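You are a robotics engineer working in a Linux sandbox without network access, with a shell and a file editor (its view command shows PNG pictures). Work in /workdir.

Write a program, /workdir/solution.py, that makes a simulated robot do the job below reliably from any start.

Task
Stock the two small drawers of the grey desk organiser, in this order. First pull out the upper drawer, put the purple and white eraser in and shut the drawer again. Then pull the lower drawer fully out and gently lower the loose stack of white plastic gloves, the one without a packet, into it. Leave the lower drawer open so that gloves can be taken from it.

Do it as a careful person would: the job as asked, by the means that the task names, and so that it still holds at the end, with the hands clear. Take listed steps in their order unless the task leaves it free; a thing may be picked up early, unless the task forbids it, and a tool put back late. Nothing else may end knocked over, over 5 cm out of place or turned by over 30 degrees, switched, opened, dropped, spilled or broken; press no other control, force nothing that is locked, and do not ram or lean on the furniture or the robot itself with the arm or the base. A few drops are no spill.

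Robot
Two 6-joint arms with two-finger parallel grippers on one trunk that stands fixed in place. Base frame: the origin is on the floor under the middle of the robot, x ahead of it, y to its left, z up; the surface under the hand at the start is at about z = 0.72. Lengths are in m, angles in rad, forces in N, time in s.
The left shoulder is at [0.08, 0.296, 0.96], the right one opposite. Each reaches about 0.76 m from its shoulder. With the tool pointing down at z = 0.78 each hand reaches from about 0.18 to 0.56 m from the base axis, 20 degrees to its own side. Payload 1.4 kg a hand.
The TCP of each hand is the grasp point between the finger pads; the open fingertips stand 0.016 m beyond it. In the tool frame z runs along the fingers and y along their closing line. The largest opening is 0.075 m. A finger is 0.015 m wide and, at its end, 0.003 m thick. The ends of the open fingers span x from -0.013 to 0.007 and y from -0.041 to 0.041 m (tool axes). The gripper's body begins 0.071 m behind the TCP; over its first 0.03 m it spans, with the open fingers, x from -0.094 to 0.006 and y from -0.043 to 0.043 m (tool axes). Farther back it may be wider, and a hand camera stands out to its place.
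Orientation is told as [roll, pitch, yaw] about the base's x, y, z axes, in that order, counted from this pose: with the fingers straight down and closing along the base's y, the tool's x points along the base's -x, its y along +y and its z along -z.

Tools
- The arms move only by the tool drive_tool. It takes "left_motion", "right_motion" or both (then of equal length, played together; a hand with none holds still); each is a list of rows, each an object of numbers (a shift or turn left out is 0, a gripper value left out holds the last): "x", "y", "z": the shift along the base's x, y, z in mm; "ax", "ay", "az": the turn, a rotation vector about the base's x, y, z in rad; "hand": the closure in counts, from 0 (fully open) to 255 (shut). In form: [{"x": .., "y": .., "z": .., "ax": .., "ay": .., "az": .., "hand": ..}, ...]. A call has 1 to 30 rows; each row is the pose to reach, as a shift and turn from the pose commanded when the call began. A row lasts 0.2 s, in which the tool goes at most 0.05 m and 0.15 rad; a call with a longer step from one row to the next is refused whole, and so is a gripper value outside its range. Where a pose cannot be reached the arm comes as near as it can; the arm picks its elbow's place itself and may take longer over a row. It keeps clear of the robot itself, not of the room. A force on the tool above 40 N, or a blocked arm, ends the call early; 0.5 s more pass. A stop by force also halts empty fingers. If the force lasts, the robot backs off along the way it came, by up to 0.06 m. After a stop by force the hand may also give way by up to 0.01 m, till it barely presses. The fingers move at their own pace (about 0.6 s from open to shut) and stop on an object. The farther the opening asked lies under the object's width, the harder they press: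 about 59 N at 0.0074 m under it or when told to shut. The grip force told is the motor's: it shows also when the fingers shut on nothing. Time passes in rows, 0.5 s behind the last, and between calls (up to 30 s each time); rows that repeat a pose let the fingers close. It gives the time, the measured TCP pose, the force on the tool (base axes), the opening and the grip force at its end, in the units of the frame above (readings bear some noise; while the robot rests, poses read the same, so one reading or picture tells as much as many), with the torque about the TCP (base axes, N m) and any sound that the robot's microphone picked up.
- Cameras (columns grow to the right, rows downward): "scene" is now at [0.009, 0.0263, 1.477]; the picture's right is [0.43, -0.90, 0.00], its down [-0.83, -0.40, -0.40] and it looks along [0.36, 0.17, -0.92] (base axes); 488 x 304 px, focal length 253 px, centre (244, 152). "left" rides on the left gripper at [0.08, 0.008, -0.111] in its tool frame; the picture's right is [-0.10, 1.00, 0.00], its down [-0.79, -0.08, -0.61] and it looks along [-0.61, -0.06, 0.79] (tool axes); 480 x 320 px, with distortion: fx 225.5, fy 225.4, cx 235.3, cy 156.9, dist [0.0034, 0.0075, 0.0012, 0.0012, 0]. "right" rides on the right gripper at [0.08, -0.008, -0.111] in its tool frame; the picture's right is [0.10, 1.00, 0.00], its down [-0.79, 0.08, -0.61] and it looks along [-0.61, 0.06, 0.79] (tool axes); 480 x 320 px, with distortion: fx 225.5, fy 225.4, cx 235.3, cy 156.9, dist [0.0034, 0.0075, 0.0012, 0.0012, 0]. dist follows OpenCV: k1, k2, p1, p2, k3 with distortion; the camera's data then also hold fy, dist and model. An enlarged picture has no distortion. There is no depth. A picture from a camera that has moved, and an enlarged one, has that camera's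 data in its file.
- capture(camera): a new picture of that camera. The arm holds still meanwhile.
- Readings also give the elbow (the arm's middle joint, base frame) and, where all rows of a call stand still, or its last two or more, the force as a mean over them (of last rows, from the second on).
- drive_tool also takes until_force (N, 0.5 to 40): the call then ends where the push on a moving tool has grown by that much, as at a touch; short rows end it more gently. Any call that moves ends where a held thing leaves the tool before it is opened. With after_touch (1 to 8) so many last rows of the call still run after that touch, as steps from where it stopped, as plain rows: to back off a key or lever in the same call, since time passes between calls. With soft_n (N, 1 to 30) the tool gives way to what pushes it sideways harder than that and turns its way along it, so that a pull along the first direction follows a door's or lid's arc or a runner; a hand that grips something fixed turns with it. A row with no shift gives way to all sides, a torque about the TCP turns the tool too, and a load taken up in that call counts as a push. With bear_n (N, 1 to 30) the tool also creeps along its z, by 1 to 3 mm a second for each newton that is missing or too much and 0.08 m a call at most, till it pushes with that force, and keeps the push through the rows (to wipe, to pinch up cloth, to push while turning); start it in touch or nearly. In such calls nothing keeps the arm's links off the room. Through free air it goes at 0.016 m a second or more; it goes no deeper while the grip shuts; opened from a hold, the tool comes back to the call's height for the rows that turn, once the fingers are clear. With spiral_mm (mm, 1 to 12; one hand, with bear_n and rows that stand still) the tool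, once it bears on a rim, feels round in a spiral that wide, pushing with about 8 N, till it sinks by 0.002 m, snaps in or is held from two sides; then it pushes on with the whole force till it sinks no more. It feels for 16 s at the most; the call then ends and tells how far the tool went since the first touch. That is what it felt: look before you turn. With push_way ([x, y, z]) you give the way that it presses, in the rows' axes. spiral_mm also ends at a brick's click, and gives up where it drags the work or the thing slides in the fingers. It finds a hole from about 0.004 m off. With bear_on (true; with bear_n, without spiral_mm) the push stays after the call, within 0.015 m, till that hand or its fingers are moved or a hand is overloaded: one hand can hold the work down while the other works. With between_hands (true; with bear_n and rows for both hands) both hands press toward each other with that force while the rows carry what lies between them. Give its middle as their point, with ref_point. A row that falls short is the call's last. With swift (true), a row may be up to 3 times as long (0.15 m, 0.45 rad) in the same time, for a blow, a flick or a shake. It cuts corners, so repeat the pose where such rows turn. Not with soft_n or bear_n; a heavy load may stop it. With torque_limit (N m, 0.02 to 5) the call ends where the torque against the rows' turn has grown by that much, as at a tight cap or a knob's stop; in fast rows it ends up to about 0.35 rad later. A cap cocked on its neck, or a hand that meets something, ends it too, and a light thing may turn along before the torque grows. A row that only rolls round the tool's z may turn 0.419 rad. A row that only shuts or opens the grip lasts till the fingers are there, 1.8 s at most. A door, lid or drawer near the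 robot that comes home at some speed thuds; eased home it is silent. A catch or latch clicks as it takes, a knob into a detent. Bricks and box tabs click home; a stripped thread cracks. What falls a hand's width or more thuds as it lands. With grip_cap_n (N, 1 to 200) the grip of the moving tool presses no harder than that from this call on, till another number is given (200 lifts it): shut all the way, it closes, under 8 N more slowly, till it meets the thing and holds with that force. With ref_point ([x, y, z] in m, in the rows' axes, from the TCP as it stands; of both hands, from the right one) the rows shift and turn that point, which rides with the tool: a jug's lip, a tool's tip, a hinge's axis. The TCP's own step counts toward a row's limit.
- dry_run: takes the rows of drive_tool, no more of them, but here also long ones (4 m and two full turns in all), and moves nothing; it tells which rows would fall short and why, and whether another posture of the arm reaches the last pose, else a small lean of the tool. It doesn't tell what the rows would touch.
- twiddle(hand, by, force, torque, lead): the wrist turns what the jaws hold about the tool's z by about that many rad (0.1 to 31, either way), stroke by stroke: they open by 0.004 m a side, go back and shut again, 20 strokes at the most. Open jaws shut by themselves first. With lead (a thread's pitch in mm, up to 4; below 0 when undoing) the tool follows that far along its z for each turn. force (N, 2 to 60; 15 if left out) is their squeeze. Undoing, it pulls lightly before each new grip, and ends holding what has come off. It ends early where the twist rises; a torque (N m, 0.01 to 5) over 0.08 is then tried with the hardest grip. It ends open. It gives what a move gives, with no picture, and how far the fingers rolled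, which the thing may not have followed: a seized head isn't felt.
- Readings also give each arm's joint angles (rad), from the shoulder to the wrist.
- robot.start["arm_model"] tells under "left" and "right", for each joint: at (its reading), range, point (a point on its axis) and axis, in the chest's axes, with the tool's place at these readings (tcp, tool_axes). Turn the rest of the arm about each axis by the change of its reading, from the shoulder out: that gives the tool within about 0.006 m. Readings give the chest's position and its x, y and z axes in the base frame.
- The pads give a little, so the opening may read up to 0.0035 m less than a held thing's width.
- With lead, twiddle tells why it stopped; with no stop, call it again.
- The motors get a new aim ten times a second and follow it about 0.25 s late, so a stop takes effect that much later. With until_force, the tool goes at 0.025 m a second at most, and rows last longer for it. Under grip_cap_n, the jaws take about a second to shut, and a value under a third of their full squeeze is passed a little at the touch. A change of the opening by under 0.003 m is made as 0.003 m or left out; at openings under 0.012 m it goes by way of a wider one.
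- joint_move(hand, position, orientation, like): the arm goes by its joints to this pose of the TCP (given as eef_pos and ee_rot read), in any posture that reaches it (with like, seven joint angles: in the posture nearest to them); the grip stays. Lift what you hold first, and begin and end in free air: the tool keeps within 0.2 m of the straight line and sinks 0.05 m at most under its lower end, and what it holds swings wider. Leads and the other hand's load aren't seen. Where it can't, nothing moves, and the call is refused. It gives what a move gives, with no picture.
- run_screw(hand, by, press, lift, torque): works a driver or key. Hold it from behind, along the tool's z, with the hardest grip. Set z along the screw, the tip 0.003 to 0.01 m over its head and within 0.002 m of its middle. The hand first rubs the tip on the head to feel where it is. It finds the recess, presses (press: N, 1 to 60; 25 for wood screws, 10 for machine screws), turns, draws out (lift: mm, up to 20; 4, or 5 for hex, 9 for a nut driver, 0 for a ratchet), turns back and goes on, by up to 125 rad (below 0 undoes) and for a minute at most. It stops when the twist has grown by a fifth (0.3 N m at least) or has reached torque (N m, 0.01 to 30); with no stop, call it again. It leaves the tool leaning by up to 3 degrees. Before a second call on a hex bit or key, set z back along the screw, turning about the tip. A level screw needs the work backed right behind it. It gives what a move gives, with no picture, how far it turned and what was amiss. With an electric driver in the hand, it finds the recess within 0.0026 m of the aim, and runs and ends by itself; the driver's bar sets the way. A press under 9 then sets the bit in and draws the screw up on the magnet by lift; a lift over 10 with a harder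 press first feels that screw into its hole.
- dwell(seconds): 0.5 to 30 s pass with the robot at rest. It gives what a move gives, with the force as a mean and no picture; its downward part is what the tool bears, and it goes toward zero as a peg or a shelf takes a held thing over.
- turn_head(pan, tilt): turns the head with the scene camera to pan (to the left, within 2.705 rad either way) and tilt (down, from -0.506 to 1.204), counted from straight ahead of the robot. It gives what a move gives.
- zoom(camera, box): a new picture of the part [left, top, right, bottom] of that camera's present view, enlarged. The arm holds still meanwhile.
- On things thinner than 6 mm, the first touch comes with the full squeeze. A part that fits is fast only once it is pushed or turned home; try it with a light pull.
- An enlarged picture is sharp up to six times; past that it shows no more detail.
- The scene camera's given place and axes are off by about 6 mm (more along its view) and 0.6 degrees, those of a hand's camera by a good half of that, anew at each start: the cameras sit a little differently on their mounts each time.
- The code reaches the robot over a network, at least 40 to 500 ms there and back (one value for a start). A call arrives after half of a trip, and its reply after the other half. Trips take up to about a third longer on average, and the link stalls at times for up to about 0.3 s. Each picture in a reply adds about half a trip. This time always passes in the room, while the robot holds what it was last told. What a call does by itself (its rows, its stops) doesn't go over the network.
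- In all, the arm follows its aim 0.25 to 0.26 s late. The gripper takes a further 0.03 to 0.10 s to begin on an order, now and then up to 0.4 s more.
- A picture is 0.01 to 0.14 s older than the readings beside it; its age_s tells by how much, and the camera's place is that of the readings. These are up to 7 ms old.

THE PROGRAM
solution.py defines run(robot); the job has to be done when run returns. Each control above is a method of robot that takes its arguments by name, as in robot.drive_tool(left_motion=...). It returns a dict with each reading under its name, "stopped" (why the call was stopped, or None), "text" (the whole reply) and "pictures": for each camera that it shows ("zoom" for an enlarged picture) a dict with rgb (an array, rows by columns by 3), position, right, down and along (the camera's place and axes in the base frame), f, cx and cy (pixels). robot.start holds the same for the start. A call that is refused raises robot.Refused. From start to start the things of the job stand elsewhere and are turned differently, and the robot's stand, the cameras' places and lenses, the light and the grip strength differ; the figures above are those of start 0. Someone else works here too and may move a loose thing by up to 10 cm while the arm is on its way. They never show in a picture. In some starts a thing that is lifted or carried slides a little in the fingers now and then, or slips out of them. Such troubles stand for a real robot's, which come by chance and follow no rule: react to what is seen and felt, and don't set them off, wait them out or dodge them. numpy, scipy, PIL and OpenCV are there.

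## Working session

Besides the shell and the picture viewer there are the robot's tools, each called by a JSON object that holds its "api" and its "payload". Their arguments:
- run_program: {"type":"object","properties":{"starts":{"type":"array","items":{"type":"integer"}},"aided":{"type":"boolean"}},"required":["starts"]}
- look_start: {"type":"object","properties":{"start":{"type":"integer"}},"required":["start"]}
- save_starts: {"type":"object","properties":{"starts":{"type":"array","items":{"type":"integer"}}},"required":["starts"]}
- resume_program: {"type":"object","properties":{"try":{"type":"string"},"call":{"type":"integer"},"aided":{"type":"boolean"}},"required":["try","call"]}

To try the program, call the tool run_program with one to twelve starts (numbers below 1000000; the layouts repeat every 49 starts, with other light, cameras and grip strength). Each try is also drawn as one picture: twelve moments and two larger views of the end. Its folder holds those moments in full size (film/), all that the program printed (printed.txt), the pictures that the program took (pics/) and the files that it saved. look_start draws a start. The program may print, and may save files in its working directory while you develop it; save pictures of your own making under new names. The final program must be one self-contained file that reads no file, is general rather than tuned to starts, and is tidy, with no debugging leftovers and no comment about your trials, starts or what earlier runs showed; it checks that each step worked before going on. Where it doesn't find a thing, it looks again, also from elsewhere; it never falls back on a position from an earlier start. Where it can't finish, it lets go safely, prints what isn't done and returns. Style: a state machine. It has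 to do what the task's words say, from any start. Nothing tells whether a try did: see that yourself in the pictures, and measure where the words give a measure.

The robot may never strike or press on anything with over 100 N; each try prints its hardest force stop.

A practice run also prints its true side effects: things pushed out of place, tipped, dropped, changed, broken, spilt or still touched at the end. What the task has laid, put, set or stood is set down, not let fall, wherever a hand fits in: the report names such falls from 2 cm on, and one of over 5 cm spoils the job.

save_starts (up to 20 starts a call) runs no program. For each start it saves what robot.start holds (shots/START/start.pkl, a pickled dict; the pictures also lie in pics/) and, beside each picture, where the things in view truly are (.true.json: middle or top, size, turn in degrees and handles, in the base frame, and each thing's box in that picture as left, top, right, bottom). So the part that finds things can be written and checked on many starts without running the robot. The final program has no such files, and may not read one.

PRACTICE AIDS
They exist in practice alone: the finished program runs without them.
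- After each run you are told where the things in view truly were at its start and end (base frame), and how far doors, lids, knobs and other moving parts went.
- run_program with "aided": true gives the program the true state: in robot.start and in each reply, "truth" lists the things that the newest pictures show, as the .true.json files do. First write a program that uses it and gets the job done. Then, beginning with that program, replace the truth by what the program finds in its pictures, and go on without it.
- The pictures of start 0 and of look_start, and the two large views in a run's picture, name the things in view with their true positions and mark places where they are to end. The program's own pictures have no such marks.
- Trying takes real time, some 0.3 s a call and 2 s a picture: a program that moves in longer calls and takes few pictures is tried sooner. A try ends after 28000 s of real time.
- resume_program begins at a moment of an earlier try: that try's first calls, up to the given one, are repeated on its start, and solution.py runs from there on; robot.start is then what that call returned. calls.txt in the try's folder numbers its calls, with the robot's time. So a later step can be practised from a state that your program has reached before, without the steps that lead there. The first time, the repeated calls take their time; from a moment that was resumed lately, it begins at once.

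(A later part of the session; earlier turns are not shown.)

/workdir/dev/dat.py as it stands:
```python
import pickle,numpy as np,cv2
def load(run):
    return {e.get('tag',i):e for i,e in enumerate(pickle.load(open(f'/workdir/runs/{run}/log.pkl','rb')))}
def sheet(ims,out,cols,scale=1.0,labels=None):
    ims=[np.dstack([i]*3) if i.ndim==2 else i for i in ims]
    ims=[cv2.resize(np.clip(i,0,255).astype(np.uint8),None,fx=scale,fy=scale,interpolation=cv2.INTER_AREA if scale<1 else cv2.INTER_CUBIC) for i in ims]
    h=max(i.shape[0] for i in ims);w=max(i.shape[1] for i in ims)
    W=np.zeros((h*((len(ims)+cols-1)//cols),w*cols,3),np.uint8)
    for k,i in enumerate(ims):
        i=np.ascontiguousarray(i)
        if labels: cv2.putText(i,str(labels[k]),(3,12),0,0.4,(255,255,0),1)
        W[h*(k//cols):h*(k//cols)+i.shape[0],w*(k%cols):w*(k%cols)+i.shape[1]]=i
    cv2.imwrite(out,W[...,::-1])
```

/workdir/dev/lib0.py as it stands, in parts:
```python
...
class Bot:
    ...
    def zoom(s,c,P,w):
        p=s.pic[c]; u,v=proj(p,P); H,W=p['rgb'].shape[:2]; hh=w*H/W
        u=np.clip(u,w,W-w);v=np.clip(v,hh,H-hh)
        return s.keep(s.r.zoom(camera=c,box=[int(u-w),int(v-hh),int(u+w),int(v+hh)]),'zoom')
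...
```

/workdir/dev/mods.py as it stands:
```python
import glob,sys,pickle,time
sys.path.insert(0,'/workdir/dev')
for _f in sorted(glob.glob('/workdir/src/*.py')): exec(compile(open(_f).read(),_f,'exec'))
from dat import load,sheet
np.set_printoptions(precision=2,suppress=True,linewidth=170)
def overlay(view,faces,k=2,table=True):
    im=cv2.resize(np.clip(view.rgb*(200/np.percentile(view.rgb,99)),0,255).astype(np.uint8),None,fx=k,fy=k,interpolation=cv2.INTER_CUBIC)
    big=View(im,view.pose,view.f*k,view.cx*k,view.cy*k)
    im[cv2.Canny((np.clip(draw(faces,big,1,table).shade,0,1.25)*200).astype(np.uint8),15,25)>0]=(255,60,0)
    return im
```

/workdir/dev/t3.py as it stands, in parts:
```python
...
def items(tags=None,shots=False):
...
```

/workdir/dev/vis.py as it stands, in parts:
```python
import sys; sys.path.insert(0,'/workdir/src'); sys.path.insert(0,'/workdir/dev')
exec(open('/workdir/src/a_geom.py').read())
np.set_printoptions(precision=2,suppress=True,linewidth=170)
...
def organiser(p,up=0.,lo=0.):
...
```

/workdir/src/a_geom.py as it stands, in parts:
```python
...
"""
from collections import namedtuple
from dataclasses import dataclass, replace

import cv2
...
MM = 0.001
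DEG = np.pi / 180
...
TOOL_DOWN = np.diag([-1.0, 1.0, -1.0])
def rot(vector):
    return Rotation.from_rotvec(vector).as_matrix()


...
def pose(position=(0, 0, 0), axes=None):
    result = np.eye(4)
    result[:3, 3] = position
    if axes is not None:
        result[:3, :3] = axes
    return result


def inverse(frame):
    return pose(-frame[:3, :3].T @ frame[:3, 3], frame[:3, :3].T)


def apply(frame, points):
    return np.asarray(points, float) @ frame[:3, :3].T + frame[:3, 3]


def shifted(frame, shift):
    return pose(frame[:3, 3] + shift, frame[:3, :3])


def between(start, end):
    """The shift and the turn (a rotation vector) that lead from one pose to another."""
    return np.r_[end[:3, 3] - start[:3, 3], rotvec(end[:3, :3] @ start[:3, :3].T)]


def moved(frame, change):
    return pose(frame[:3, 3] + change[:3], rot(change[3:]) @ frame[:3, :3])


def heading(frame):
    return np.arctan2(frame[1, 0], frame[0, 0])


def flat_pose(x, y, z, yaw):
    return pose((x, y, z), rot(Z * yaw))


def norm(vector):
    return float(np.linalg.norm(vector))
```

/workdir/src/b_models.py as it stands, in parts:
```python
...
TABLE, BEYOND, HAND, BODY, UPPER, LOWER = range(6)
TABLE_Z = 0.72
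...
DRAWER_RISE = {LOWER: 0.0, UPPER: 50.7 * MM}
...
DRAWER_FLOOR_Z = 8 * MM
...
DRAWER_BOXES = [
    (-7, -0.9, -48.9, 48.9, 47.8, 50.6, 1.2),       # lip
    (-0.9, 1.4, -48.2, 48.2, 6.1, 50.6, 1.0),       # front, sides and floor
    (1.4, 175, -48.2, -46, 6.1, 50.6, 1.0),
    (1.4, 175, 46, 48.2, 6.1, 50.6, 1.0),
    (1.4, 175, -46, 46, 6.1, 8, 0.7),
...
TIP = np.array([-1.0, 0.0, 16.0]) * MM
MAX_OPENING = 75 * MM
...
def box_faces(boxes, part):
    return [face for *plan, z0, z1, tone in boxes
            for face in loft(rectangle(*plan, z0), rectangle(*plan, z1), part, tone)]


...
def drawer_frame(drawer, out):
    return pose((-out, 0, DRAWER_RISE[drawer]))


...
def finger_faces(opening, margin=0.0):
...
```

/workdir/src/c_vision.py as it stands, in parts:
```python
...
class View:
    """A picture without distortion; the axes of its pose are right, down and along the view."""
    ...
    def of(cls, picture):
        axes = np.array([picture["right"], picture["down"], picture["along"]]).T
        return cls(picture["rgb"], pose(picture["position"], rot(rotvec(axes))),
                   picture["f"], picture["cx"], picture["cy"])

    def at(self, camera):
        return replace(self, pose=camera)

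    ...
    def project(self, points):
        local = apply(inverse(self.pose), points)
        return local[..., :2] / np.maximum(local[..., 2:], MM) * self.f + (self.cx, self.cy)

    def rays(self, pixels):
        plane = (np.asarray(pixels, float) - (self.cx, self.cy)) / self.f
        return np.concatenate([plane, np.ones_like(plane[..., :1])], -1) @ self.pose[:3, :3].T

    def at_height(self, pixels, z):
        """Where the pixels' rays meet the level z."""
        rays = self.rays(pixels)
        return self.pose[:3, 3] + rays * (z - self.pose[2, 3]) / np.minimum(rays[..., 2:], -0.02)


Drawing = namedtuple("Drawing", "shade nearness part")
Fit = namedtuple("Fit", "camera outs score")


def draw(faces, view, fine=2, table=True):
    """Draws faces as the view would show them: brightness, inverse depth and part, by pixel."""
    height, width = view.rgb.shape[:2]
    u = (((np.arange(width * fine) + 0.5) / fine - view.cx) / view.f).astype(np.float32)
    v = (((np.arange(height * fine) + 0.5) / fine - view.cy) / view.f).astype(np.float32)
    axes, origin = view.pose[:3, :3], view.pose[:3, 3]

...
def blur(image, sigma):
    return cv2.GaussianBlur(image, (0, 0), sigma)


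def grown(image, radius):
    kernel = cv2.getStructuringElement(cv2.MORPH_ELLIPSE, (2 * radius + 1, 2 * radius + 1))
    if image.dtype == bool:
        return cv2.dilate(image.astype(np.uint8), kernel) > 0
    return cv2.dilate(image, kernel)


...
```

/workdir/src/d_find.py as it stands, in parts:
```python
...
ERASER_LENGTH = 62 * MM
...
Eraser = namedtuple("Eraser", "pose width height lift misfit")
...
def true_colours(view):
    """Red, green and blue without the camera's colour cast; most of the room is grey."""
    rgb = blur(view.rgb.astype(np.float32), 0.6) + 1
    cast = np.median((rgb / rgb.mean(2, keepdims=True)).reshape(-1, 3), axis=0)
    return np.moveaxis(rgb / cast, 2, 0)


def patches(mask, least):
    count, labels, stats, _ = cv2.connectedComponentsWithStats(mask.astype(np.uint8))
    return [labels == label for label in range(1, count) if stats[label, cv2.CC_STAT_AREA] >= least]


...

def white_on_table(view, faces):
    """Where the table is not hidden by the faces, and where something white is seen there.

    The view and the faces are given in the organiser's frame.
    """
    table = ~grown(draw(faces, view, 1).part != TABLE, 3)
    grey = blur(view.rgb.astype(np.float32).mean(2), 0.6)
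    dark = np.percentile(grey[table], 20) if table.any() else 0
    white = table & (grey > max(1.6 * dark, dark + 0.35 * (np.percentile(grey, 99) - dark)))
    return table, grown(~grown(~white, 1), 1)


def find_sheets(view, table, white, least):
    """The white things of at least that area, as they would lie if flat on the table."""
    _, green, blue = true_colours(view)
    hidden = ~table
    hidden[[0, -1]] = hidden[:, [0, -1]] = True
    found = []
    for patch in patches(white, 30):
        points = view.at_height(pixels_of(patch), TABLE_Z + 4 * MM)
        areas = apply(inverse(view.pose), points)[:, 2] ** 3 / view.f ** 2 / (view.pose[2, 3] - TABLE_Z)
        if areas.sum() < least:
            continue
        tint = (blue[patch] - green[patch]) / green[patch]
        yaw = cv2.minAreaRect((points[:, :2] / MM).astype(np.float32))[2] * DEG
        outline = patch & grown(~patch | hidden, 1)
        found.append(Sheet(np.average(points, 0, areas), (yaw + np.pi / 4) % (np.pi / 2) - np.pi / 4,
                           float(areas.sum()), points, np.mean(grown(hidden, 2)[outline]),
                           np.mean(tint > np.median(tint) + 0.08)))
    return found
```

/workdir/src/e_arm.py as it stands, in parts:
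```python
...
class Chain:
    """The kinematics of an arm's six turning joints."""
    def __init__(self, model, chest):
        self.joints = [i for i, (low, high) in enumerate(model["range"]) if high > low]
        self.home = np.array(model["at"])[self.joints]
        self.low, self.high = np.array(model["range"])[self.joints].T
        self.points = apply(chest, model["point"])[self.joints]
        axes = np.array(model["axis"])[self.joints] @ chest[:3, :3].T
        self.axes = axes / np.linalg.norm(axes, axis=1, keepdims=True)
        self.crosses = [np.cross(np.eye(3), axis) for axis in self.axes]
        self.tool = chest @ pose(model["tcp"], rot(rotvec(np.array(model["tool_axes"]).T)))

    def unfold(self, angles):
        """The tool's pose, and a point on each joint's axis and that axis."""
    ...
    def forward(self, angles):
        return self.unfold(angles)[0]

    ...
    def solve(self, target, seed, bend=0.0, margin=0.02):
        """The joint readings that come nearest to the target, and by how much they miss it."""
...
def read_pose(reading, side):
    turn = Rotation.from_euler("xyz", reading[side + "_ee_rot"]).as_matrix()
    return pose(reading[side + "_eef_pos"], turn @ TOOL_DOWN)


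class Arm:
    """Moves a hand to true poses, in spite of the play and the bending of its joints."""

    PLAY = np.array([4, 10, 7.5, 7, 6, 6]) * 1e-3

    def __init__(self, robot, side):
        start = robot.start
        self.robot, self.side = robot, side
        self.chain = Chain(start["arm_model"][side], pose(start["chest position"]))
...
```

View /workdir/tmp/a.png

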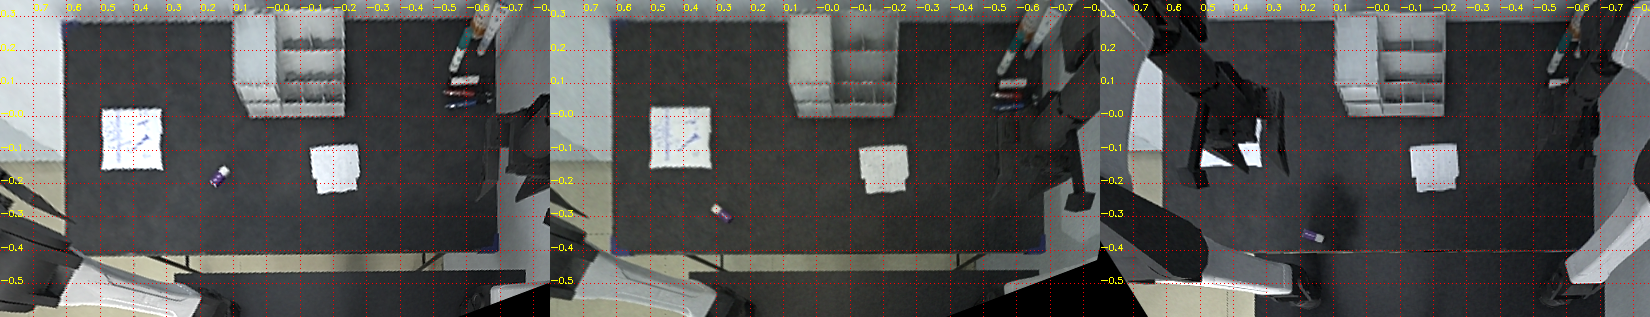

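```bash
cd /workdir && python3 - <<'E'
s=open('src/d_find.py').read()
i=s.index('def white_on_table'); j=s.index('def find_sheets')
s=s[:i]+'''def white_on(view, table):
    """Where something white is seen in the part of the view that should show the table."""
    _, green, blue = true_colours(view)
    dark = np.percentile(green[table], 20) if table.any() else 0
    bright = green > max(1.6 * dark, dark + 0.35 * (np.percentile(green, 99) - dark))
    return grown(~grown(~(table & bright & (blur(blue - 0.92 * green, 1.5) > 0)), 1), 1)


'''+s[j:]
s=s.replace("def find_sheets(view, table, white, least):","def find_sheets(view, table, least):").replace("patches(white, 30)","patches(white_on(view, table), 30)")
open('src/d_find.py','w').write(s)

s=open('src/a_geom.py').read()
s=s.replace('''from collections import namedtuple
from dataclasses import dataclass, replace
''','''from collections import Counter, namedtuple
from contextlib import contextmanager
from dataclasses import dataclass, replace
from enum import Enum
from functools import lru_cache
from itertools import product
''')
open('src/a_geom.py','w').write(s)

s=open('src/e_arm.py').read()
s=s[:s.index('class Arm:')]
s=s.replace('''        self.points = apply(chest''','''        self.low[2] = 0.45      # short of the straight elbow
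        self.points = apply(chest''')
s+='''class Trouble(Exception):
    """A step did not go as it should."""


class Arm:
    """Moves a hand to true poses, in spite of the play and the bending of its joints."""

    PLAY = np.array([4, 10, 7.5, 7, 6, 6]) * 1e-3
    STIFFNESS = np.array([80, 80, 80, 10, 10, 10])      # N m a rad

    def __init__(self, robot, side):
        start = robot.start
        self.robot, self.side = robot, side
        self.chain = Chain(start["arm_model"][side], pose(start["chest position"]))
        self.bend = np.zeros(6)     # true joint angles less the read ones
        self.lead = np.zeros(6)     # commanded joint angles less the read ones
        self.note(start)
        self.lens = View.of(start["pictures"][side])
        self.mount = inverse(read_pose(start, side)) @ self.lens.pose
        self.eye = self.mount       # the camera in the tool frame: as told, and as measured

    def note(self, reading):
        self.opening = reading[self.side + "_width"]
        seed = np.array(reading[self.side + "_joint angles"])[self.chain.joints]
        self.angles = self.chain.solve(read_pose(reading, self.side), seed, margin=-1)[0]

    @property
    def tool(self):
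        return self.chain.forward(self.angles + self.bend)

    @property
    def tip(self):
        return apply(self.tool, TIP)

    def correct(self, tool):
        """Takes it as known that the tool is truly at this pose."""
        self.bend = self.chain.solve(tool, self.angles + self.bend, margin=-1)[0] - self.angles

    def posture(self, tool, margin=0.02):
        x, y, _ = tool[:3, 3] - self.chain.points[0]
        return self.chain.solve(tool, [np.arctan2(y, x), 0.8, 1.5, 0.7, 1.57, 0], self.bend, margin)

    def reaches(self, *tools, margin=0.09):
        return all(self.posture(tool, margin)[1] < 0.3 * MM for tool in tools)

    def hides(self, view):
        """The part of a view from afar that the arm may cover."""
        joints = [*self.chain.unfold(self.angles)[1], self.tip]
        mask = np.zeros(view.rgb.shape[:2], np.uint8)
        for point in np.concatenate([np.linspace(*link, 12) for link in zip(joints, joints[1:])]):
            depth = apply(inverse(view.pose), point)[2]
            if depth > 0.1:
                cv2.circle(mask, tuple(map(int, view.project(point))), int(0.05 * view.f / depth), 1, -1)
        return mask > 0

    def look(self, box=None):
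        """A picture from the hand's camera, with the camera's true pose as far as it is known."""
        box = box or (0, 0, *self.lens.rgb.shape[1::-1])
        view = View.of(self.robot.zoom(camera=self.side, box=list(box))["pictures"]["zoom"])
        angles = self.chain.solve(view.pose @ inverse(self.mount), self.angles, margin=-1)[0]
        self.lead = np.clip(self.lead + self.angles - angles, -self.PLAY, self.PLAY)
        self.angles = angles
        return view.at(self.tool @ self.eye)

    def box_round(self, points):
        return self.lens.at(self.tool @ self.eye).box_round(points)

    def send(self, changes, opening=None, **options):
        """One call of the drive."""
        rows = [dict(zip(("x", "y", "z", "ax", "ay", "az"), map(float, np.r_[change[:3] / MM, change[3:]])))
                for change in changes]
        if opening is not None:
            rows[0]["hand"] = int(round(255 * np.clip(1 - opening / MAX_OPENING, 0, 1)))
        reading = self.robot.drive_tool(**{self.side + "_motion": rows}, **options)
        self.note(reading)
        if reading["stopped"]:
            raise Trouble(f"the hand was stopped: {reading['stopped']}")

    def release(self, opening):
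        self.send([np.zeros(6)] * 2, opening)

    def grip(self, force):
        self.send([np.zeros(6)] * 2, 0.0, grip_cap_n=force)
        return self.opening

    def touch_down(self):
        """Lowers the fingertips until they bear lightly on what is under them."""
        for _ in range(3):
            before = self.tip
            self.send([np.zeros(6)] * 8, bear_n=2, push_way=[0, 0, -1])
            self.lead = -self.PLAY * np.sign(self.chain.jacobian(self.angles)[1][2])
            if before[2] - self.tip[2] < 20 * MM:
                return
        raise Trouble("the fingertips found no table")

    @contextmanager
    def pressing(self, force):
        """Presses straight down: each joint is driven ahead by as much as that makes it yield."""
        tool, jacobian = self.chain.jacobian(self.angles)
        change = between(tool, self.chain.forward(self.angles - force * jacobian[2] / self.STIFFNESS))
        shares = np.linspace(0.25, 1, 4)[:, None]
        self.send(shares * change)
        yield
        self.send(shares * -change)

    def follow(self, targets, opening=None):
        """Leads the tool through the poses, a row for each, with each joint driven past its play."""
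        postures = [self.angles]
        for target in targets:
            wanted = self.chain.solve(target, postures[-1], self.bend)[0]
            change = between(self.chain.forward(postures[-1]), self.chain.forward(wanted))
            count = int(max(norm(change[:3]) / 0.035, norm(change[3:]) / 0.085)) + 1
            postures += list(np.linspace(postures[-1], wanted, count + 1)[1:])
        for first in range(1, len(postures), 30):
            angles, lead, changes = self.angles, self.lead, []
            origin = self.chain.forward(angles + lead)
            for wanted in postures[first:first + 30]:
                angles, lead = wanted, np.clip(lead + 6 * (wanted - angles), -self.PLAY, self.PLAY)
                changes.append(between(origin, self.chain.forward(angles + lead)))
            self.send(changes, opening)
            self.lead = np.clip(angles + lead - self.angles, -self.PLAY, self.PLAY)
            if np.abs(angles - self.angles).max() > 0.15:
                raise Trouble("the arm fell short")

    def line(self, start, end, step):
        """Poses on a straight line; the tool turns the way its joints allow, and eases in."""
        first, last = self.posture(start)[0], self.posture(end)[0]
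        change = between(start, end)
        count = int(max(norm(change[:3]) / step, norm(last - first) / 0.1, norm(change[3:]) / 0.08)) + 1
        shares = np.r_[np.arange(1, count), count - 0.4, count - 0.1, count] / count
        if norm(change[3:]) < 0.3:
            return [moved(start, change * share) for share in shares]
        return [pose(start[:3, 3] + change[:3] * share,
                     self.chain.forward(first + (last - first) * share + self.bend)[:3, :3])
                for share in shares]

    def go(self, *targets, step=30 * MM, opening=None):
        """Moves straight from pose to pose, by that step a row."""
        corners = [self.tool, *targets]
        self.follow([row for leg in zip(corners, corners[1:]) for row in self.line(*leg, step)], opening)

    def shift(self, shift, step=30 * MM):
        self.go(shifted(self.tool, shift), step=step)


'''
open('src/e_arm.py','w').write(s)

s=open('src/c_vision.py').read()
s=s.replace('''        return self.pose[:3, 3] + rays * (z - self.pose[2, 3]) / np.minimum(rays[..., 2:], -0.02)
''','''        return self.pose[:3, 3] + rays * (z - self.pose[2, 3]) / np.minimum(rays[..., 2:], -0.02)

    def shows(self, pixels):
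        return ((pixels >= 0) & (pixels < self.rgb.shape[1::-1])).all(-1)

    def box_round(self, points):
        """The smallest part of the picture, of its own shape, that takes in the points."""
        size = np.array(self.rgb.shape[1::-1])
        pixels = np.clip(self.project(points), 0, size)
        half = size / 2 * np.clip((np.ptp(pixels, axis=0) / size).max(), 1 / 6, 1)
        middle = np.clip((pixels.min(0) + pixels.max(0)) / 2, half, size - half)
        return [int(value) for value in np.r_[middle - half, middle + half]]
''')
open('src/c_vision.py','w').write(s)
E
cat > src/f_plan.py <<'E'
# ---------------------------------------------------------------------------------------------
# Choosing poses for the hand
# ---------------------------------------------------------------------------------------------

# The hand behind its fingers: rail, motor and camera. The room: column, bins and wall.
HAND_BOXES = [(-94, 6, -47, 47, -100, -71, 0), (-85, -15, -35, 35, -240, -100, 0),
              (-15, 104, -12, 28, -140, -100, 0)]
SOLID_BOXES = [(-7, 184, -55, 55, 0, 112.3), (0, 62, -231, -55, 0, 65),
               (62, 184, -231, -55, 0, 112.3), (260, 400, -700, 700, 0, 900)]

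# How the eraser is taken: tilt leans the hand along it, offset is from its middle to the tips.
Grasp = namedtuple("Grasp", "tool opening tilt offset")


@lru_cache(maxsize=None)
def hand_points(opening):
    """Points all over the hand, in the tool frame."""
    points = []
    for face in finger_faces(opening) + box_faces(HAND_BOXES, HAND):
        a, b, c, d = face.corners
        count = int(max(norm(b - a), norm(c - d)) / (9 * MM)) + 2
        for start, end in zip(np.linspace(a, b, count), np.linspace(d, c, count)):
            points.extend(np.linspace(start, end, int(norm(end - start) / (9 * MM)) + 2))
    return np.array(points)


def lowest(tool, opening):
    return apply(tool, hand_points(round(opening, 3)))[:, 2].min()


def tip_at(point, axes):
    return pose(point - axes @ TIP, axes)


def from_above(yaw=0.0, tilt=0.0, lean=0.0):
    """Fingers down, tilted away from their camera's side and leaning across their opening."""
    return rot(Z * yaw) @ rot(X * lean) @ rot(-Y * tilt) @ TOOL_DOWN


def from_the_front(yaw, pitch):
    """Fingers ahead and pitched down, one above the other."""
    return rot(Z * yaw) @ rot(Y * (pitch - 90 * DEG)) @ rot(-Z * 90 * DEG) @ TOOL_DOWN


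def standing(point, axes, opening):
    """The tool over the point, with its lowest fingertip at the point's height."""
    tool = tip_at(point, axes)
    return shifted(tool, Z * (point[2] - lowest(tool, opening)))


def cheapest_first(costs):
    """All the ways to choose one key from each of the dicts, by the sum of their costs."""
    return sorted(product(*costs), key=lambda keys: sum(cost[key] for cost, key in zip(costs, keys)))


class Planner:
    """Finds poses that the arm reaches and that keep the hand off the organiser."""

    def __init__(self, arm, organiser, outs):
        self.arm, self.organiser, self.outs = arm, organiser, outs
        walls = [np.array(box[:6]) + np.repeat(drawer_frame(drawer, out)[:3, 3] / MM, 2)
                 for drawer, out in outs.items() for box in DRAWER_BOXES[:-1]]
        boxes = np.array(SOLID_BOXES + walls) * MM
        self.low, self.high = boxes[:, 0::2], boxes[:, 1::2]

    def gap(self, points):
        points = apply(inverse(self.organiser), points)[:, None]
        beyond = np.maximum(np.maximum(self.low - points, points - self.high), 0)
        return float(np.sqrt((beyond ** 2).sum(-1).min()))

    def clear(self, tools, opening, margin):
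        return all(self.gap(apply(tool, hand_points(round(opening, 3)))) > margin for tool in tools)

    def allows(self, tool, opening, margin):
        """Whether the hand can come down to this pose from above."""
        body = apply(tool, hand_points(0.0)[hand_points(0.0)[:, 2] < -60 * MM])
        way = [shifted(tool, Z * height * MM) for height in (0, 20, 40, 60, 80, 100)]
        return (body[:, 2].min() > TABLE_Z + 18 * MM and self.clear(way[:1], opening, margin)
                and self.arm.reaches(way[0], way[3]) and self.clear(way[1:], opening, margin))

    def grasp(self, eraser, margin):
        """The plainest way to take the eraser across its width, or None."""
        x, y, _ = eraser.pose[:3, 3] - self.arm.chain.points[0]
        yaw = np.arctan2(y, x)
        yaw += (heading(eraser.pose) - yaw + np.pi / 2) % np.pi - np.pi / 2
        for flip, tilt, lean, skew, offset in cheapest_first([
                {0: 0, 180: 1}, {12: 0, 22: 2, 0: 3, 30: 6, -12: 8, 38: 14},
                {0: 0, 8: 7, -8: 7, 16: 20, -16: 20}, {0: 0, 20: 16, -20: 16}, {0: 0, 14: 9, -14: 9}]):
            opening = eraser.width + (16 if lean else 22) * MM
            along = rot(Z * (yaw + flip * DEG)) @ X
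            axes = from_above(yaw + (flip + skew) * DEG, tilt * DEG, lean * DEG)
            tool = standing(eraser.pose[:3, 3] + along * offset * MM, axes, opening)
            if self.allows(tool, opening, margin):
                return Grasp(tool, opening, tilt * DEG, offset * MM)
        return None

    def set_down(self, eraser, grasp, spots, margin):
        """The tool's pose that rests the held eraser on one of the spots, the first if it can."""
        held = inverse(standing(X * grasp.offset, from_above(tilt=grasp.tilt), eraser.width))
        corners = apply(held, list(product((-ERASER_LENGTH / 2, 0, ERASER_LENGTH / 2),
                                           (-eraser.width / 2, eraser.width / 2), (0, eraser.height))))
        opening = eraser.width + 12 * MM
        for spot, turn, more in cheapest_first([
                {index: index for index in range(len(spots))}, {0: 0, -15: 3, 15: 4},
                {0: 0, 8: 5, -8: 5, 16: 12, -16: 12, 24: 20}]):
            axes = from_above(heading(self.organiser) + turn * DEG, grasp.tilt + more * DEG)
            tool = pose(spots[spot] - axes @ corners.mean(0), axes)
            foot = min(apply(tool, corners)[:, 2].min(), lowest(tool, opening))
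            tool = shifted(tool, Z * (spots[spot][2] - foot))
            if self.gap(apply(tool, corners)) > margin and self.allows(tool, opening, margin):
                return tool
        return None

    def pinch(self, point, yaw, openings, margin):
        """The plainest pose and opening to gather cloth at or near the point, or None."""
        for tilt, turn, opening, x, y in cheapest_first([
                {22: 0, 12: 2, 28: 2, 34: 6, 40: 14}, {0: 0, -15: 4, 15: 5, -30: 12, 30: 13},
                {opening: 10 * index for index, opening in enumerate(openings)},
                {0: 0, -15: 11, 15: 11}, {0: 0, -15: 9, 15: 9}]):
            tool = standing(point + np.array([x, y, 0]) * MM, from_above(yaw + turn * DEG, tilt * DEG), opening)
            if self.allows(tool, opening, margin):
                return tool, opening
        return None


E
cat > dev/t5.py <<'E'
from mods import *
import json
class R: pass
def setup(s):
    r=R(); r.start=pickle.load(open(f'/workdir/shots/{s}/start.pkl','rb')); T={}
    for c in ['scene','left','right']:
        for t in json.load(open(f'/workdir/shots/{s}/pics/000_{c}.true.json'))['things']: T.setdefault(t['name'],t)
    return Arm(r,'left'),pose(np.array(T['upper organiser drawer']['centre'])+[-0.087,0,-0.069]),T
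def desc(g):
    if g is None: return 'NONE'
    return 'tilt %d off %d lean %d'%(round(g.tilt/DEG),round(g.offset/MM),round(np.arcsin(g.tool[2,1])/DEG))
if __name__=='__main__':
  for s in range(49):
    a,O,T=setup(s); e=T.get('eraser')
    if not e: continue
    E=Eraser(flat_pose(*e['centre'][:2],0.72,e['yaw']*DEG),.022,.012,0,0); t0=time.time()
    P=Planner(a,O,{UPPER:.135,LOWER:0}); g=P.grasp(E,0.012); g0=g or Planner(a,O,{UPPER:0,LOWER:0}).grasp(E,0.008)
    t=g and P.set_down(E,g,[apply(O,(-x*MM,0,DRAWER_RISE[UPPER]+DRAWER_FLOOR_Z)) for x in (76,66,86)],0.012)
    G=np.array(T['loose stack of plastic gloves']['centre']); p=Planner(a,O,{UPPER:0,LOWER:.145}).pinch(G,0.07,[0.075],0.01)
    print(s,desc(g),'' if g else desc(g0),'place',None if t is None else (round(np.arccos(-t[2,2])/DEG),round(apply(inverse(O)@t,TIP)[0]/MM)),'pinch',p and (round(np.arccos(-p[0][2,2])/DEG),round(np.arctan2(-p[0][0,1],p[0][1,1])/DEG)),'%.1fs'%(time.time()-t0))
E
cd dev; python3 t5.py
```

```text
0 tilt 30 off 0 lean 0  place (22, -76) pinch (22, 4) 0.1s
1 tilt 12 off 0 lean 0  place (12, -76) pinch (22, 4) 0.1s
2 tilt 12 off 0 lean 0  place (12, -76) pinch (22, 4) 0.0s
3 tilt 12 off 0 lean 0  place (12, -76) pinch (22, 4) 0.0s
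4 tilt 12 off 0 lean 0  place (12, -76) pinch (22, 4) 0.0s
5 tilt 12 off 0 lean 0  place (12, -76) pinch (22, 4) 0.0s
6 tilt 12 off 0 lean 0  place (12, -76) pinch (22, 4) 0.0s
7 tilt 22 off 0 lean 0  place (14, -77) pinch (22, 4) 0.1s
8 tilt 22 off 0 lean 0  place (14, -77) pinch (22, 4) 0.1s
9 tilt 38 off -14 lean 16  place (30, -90) pinch (22, 4) 1.7s
10 tilt 22 off 0 lean 0  place (14, -77) pinch (22, 4) 0.1s
11 tilt 12 off 0 lean 0  place (12, -86) pinch (22, 4) 0.1s
12 tilt 12 off 0 lean 0  place (12, -76) pinch (22, 4) 0.0s
13 tilt 12 off 0 lean 0  place (12, -76) pinch (22, 4) 0.0s
14 tilt 12 off 0 lean 0  place (12, -76) pinch (22, 4) 0.0s
15 tilt 12 off 0 lean 0  place (20, -75) pinch (28, 4) 0.1s
16 tilt 38 off 0 lean -16  place (30, -76) pinch (28, 4) 0.6s
17 tilt 12 off 0 lean 0  place (12, -76) pinch (22, 4) 0.0s
18 tilt 30 off 0 lean 0  place (22, -76) pinch (22, 4) 0.1s
19 tilt 12 off 0 lean 0  place (12, -76) pinch (22, 4) 0.0s
20 tilt 12 off 0 lean 0  place (12, -76) pinch (22, 4) 0.0s
22 tilt 12 off 0 lean 0  place (12, -76) pinch (22, 4) 0.0s
23 tilt 12 off 0 lean 0  place (12, -76) pinch (22, 4) 0.0s
24 tilt 12 off 0 lean 0  place (12, -76) pinch (22, 4) 0.0s
25 tilt 12 off 0 lean 0  place (12, -76) pinch (22, 4) 0.0s
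26 tilt 38 off 0 lean -16  place (30, -76) pinch (22, 4) 0.7s
27 tilt 12 off 0 lean 0  place (12, -76) pinch (22, 4) 0.0s
28 tilt 0 off 0 lean 16  place (24, -74) pinch (28, 4) 0.5s
29 tilt 12 off 0 lean 0  place (12, -76) pinch (22, 4) 0.0s
30 tilt 12 off 0 lean 0  place (12, -76) pinch (22, 4) 0.1s
31 tilt 12 off 0 lean 0  place (12, -86) pinch (22, 4) 0.1s
32 tilt 12 off 0 lean 0  place (20, -75) pinch (22, 4) 0.1s
33 tilt 12 off 0 lean 0  place (12, -86) pinch (22, 4) 0.1s
34 tilt 12 off 0 lean 0  place (12, -76) pinch (22, 4) 0.0s
35 tilt 22 off 0 lean 0  place (14, -77) pinch (22, 4) 0.1s
36 tilt 22 off 0 lean 0  place (14, -87) pinch (22, 4) 0.1s
37 tilt 12 off 0 lean 0  place (12, -86) pinch (22, 4) 0.1s
38 tilt 22 off 0 lean 0  place (14, -77) pinch (22, 4) 0.1s
39 tilt 12 off 0 lean 0  place (12, -76) pinch (22, 4) 0.0s
40 tilt 12 off 0 lean 0  place (20, -75) pinch (28, 4) 0.1s
41 tilt 12 off 0 lean 0  place (12, -76) pinch (22, 4) 0.0s
42 tilt 12 off 0 lean 0  place (12, -76) pinch (22, 4) 0.0s
43 tilt 12 off 0 lean 0  place (12, -86) pinch (22, 4) 0.1s
44 tilt 0 off 0 lean 0  place (8, -75) pinch (22, 4) 0.1s
45 tilt 0 off 0 lean 0  place (16, -74) pinch (22, 4) 0.1s
46 tilt 12 off 0 lean 0  place (12, -76) pinch (22, 4) 0.0s
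47 tilt 12 off 0 lean 0  place (12, -76) pinch (22, 4) 0.0s
48 tilt 12 off 0 lean 0  place (12, -76) pinch (22, 4) 0.0s
```

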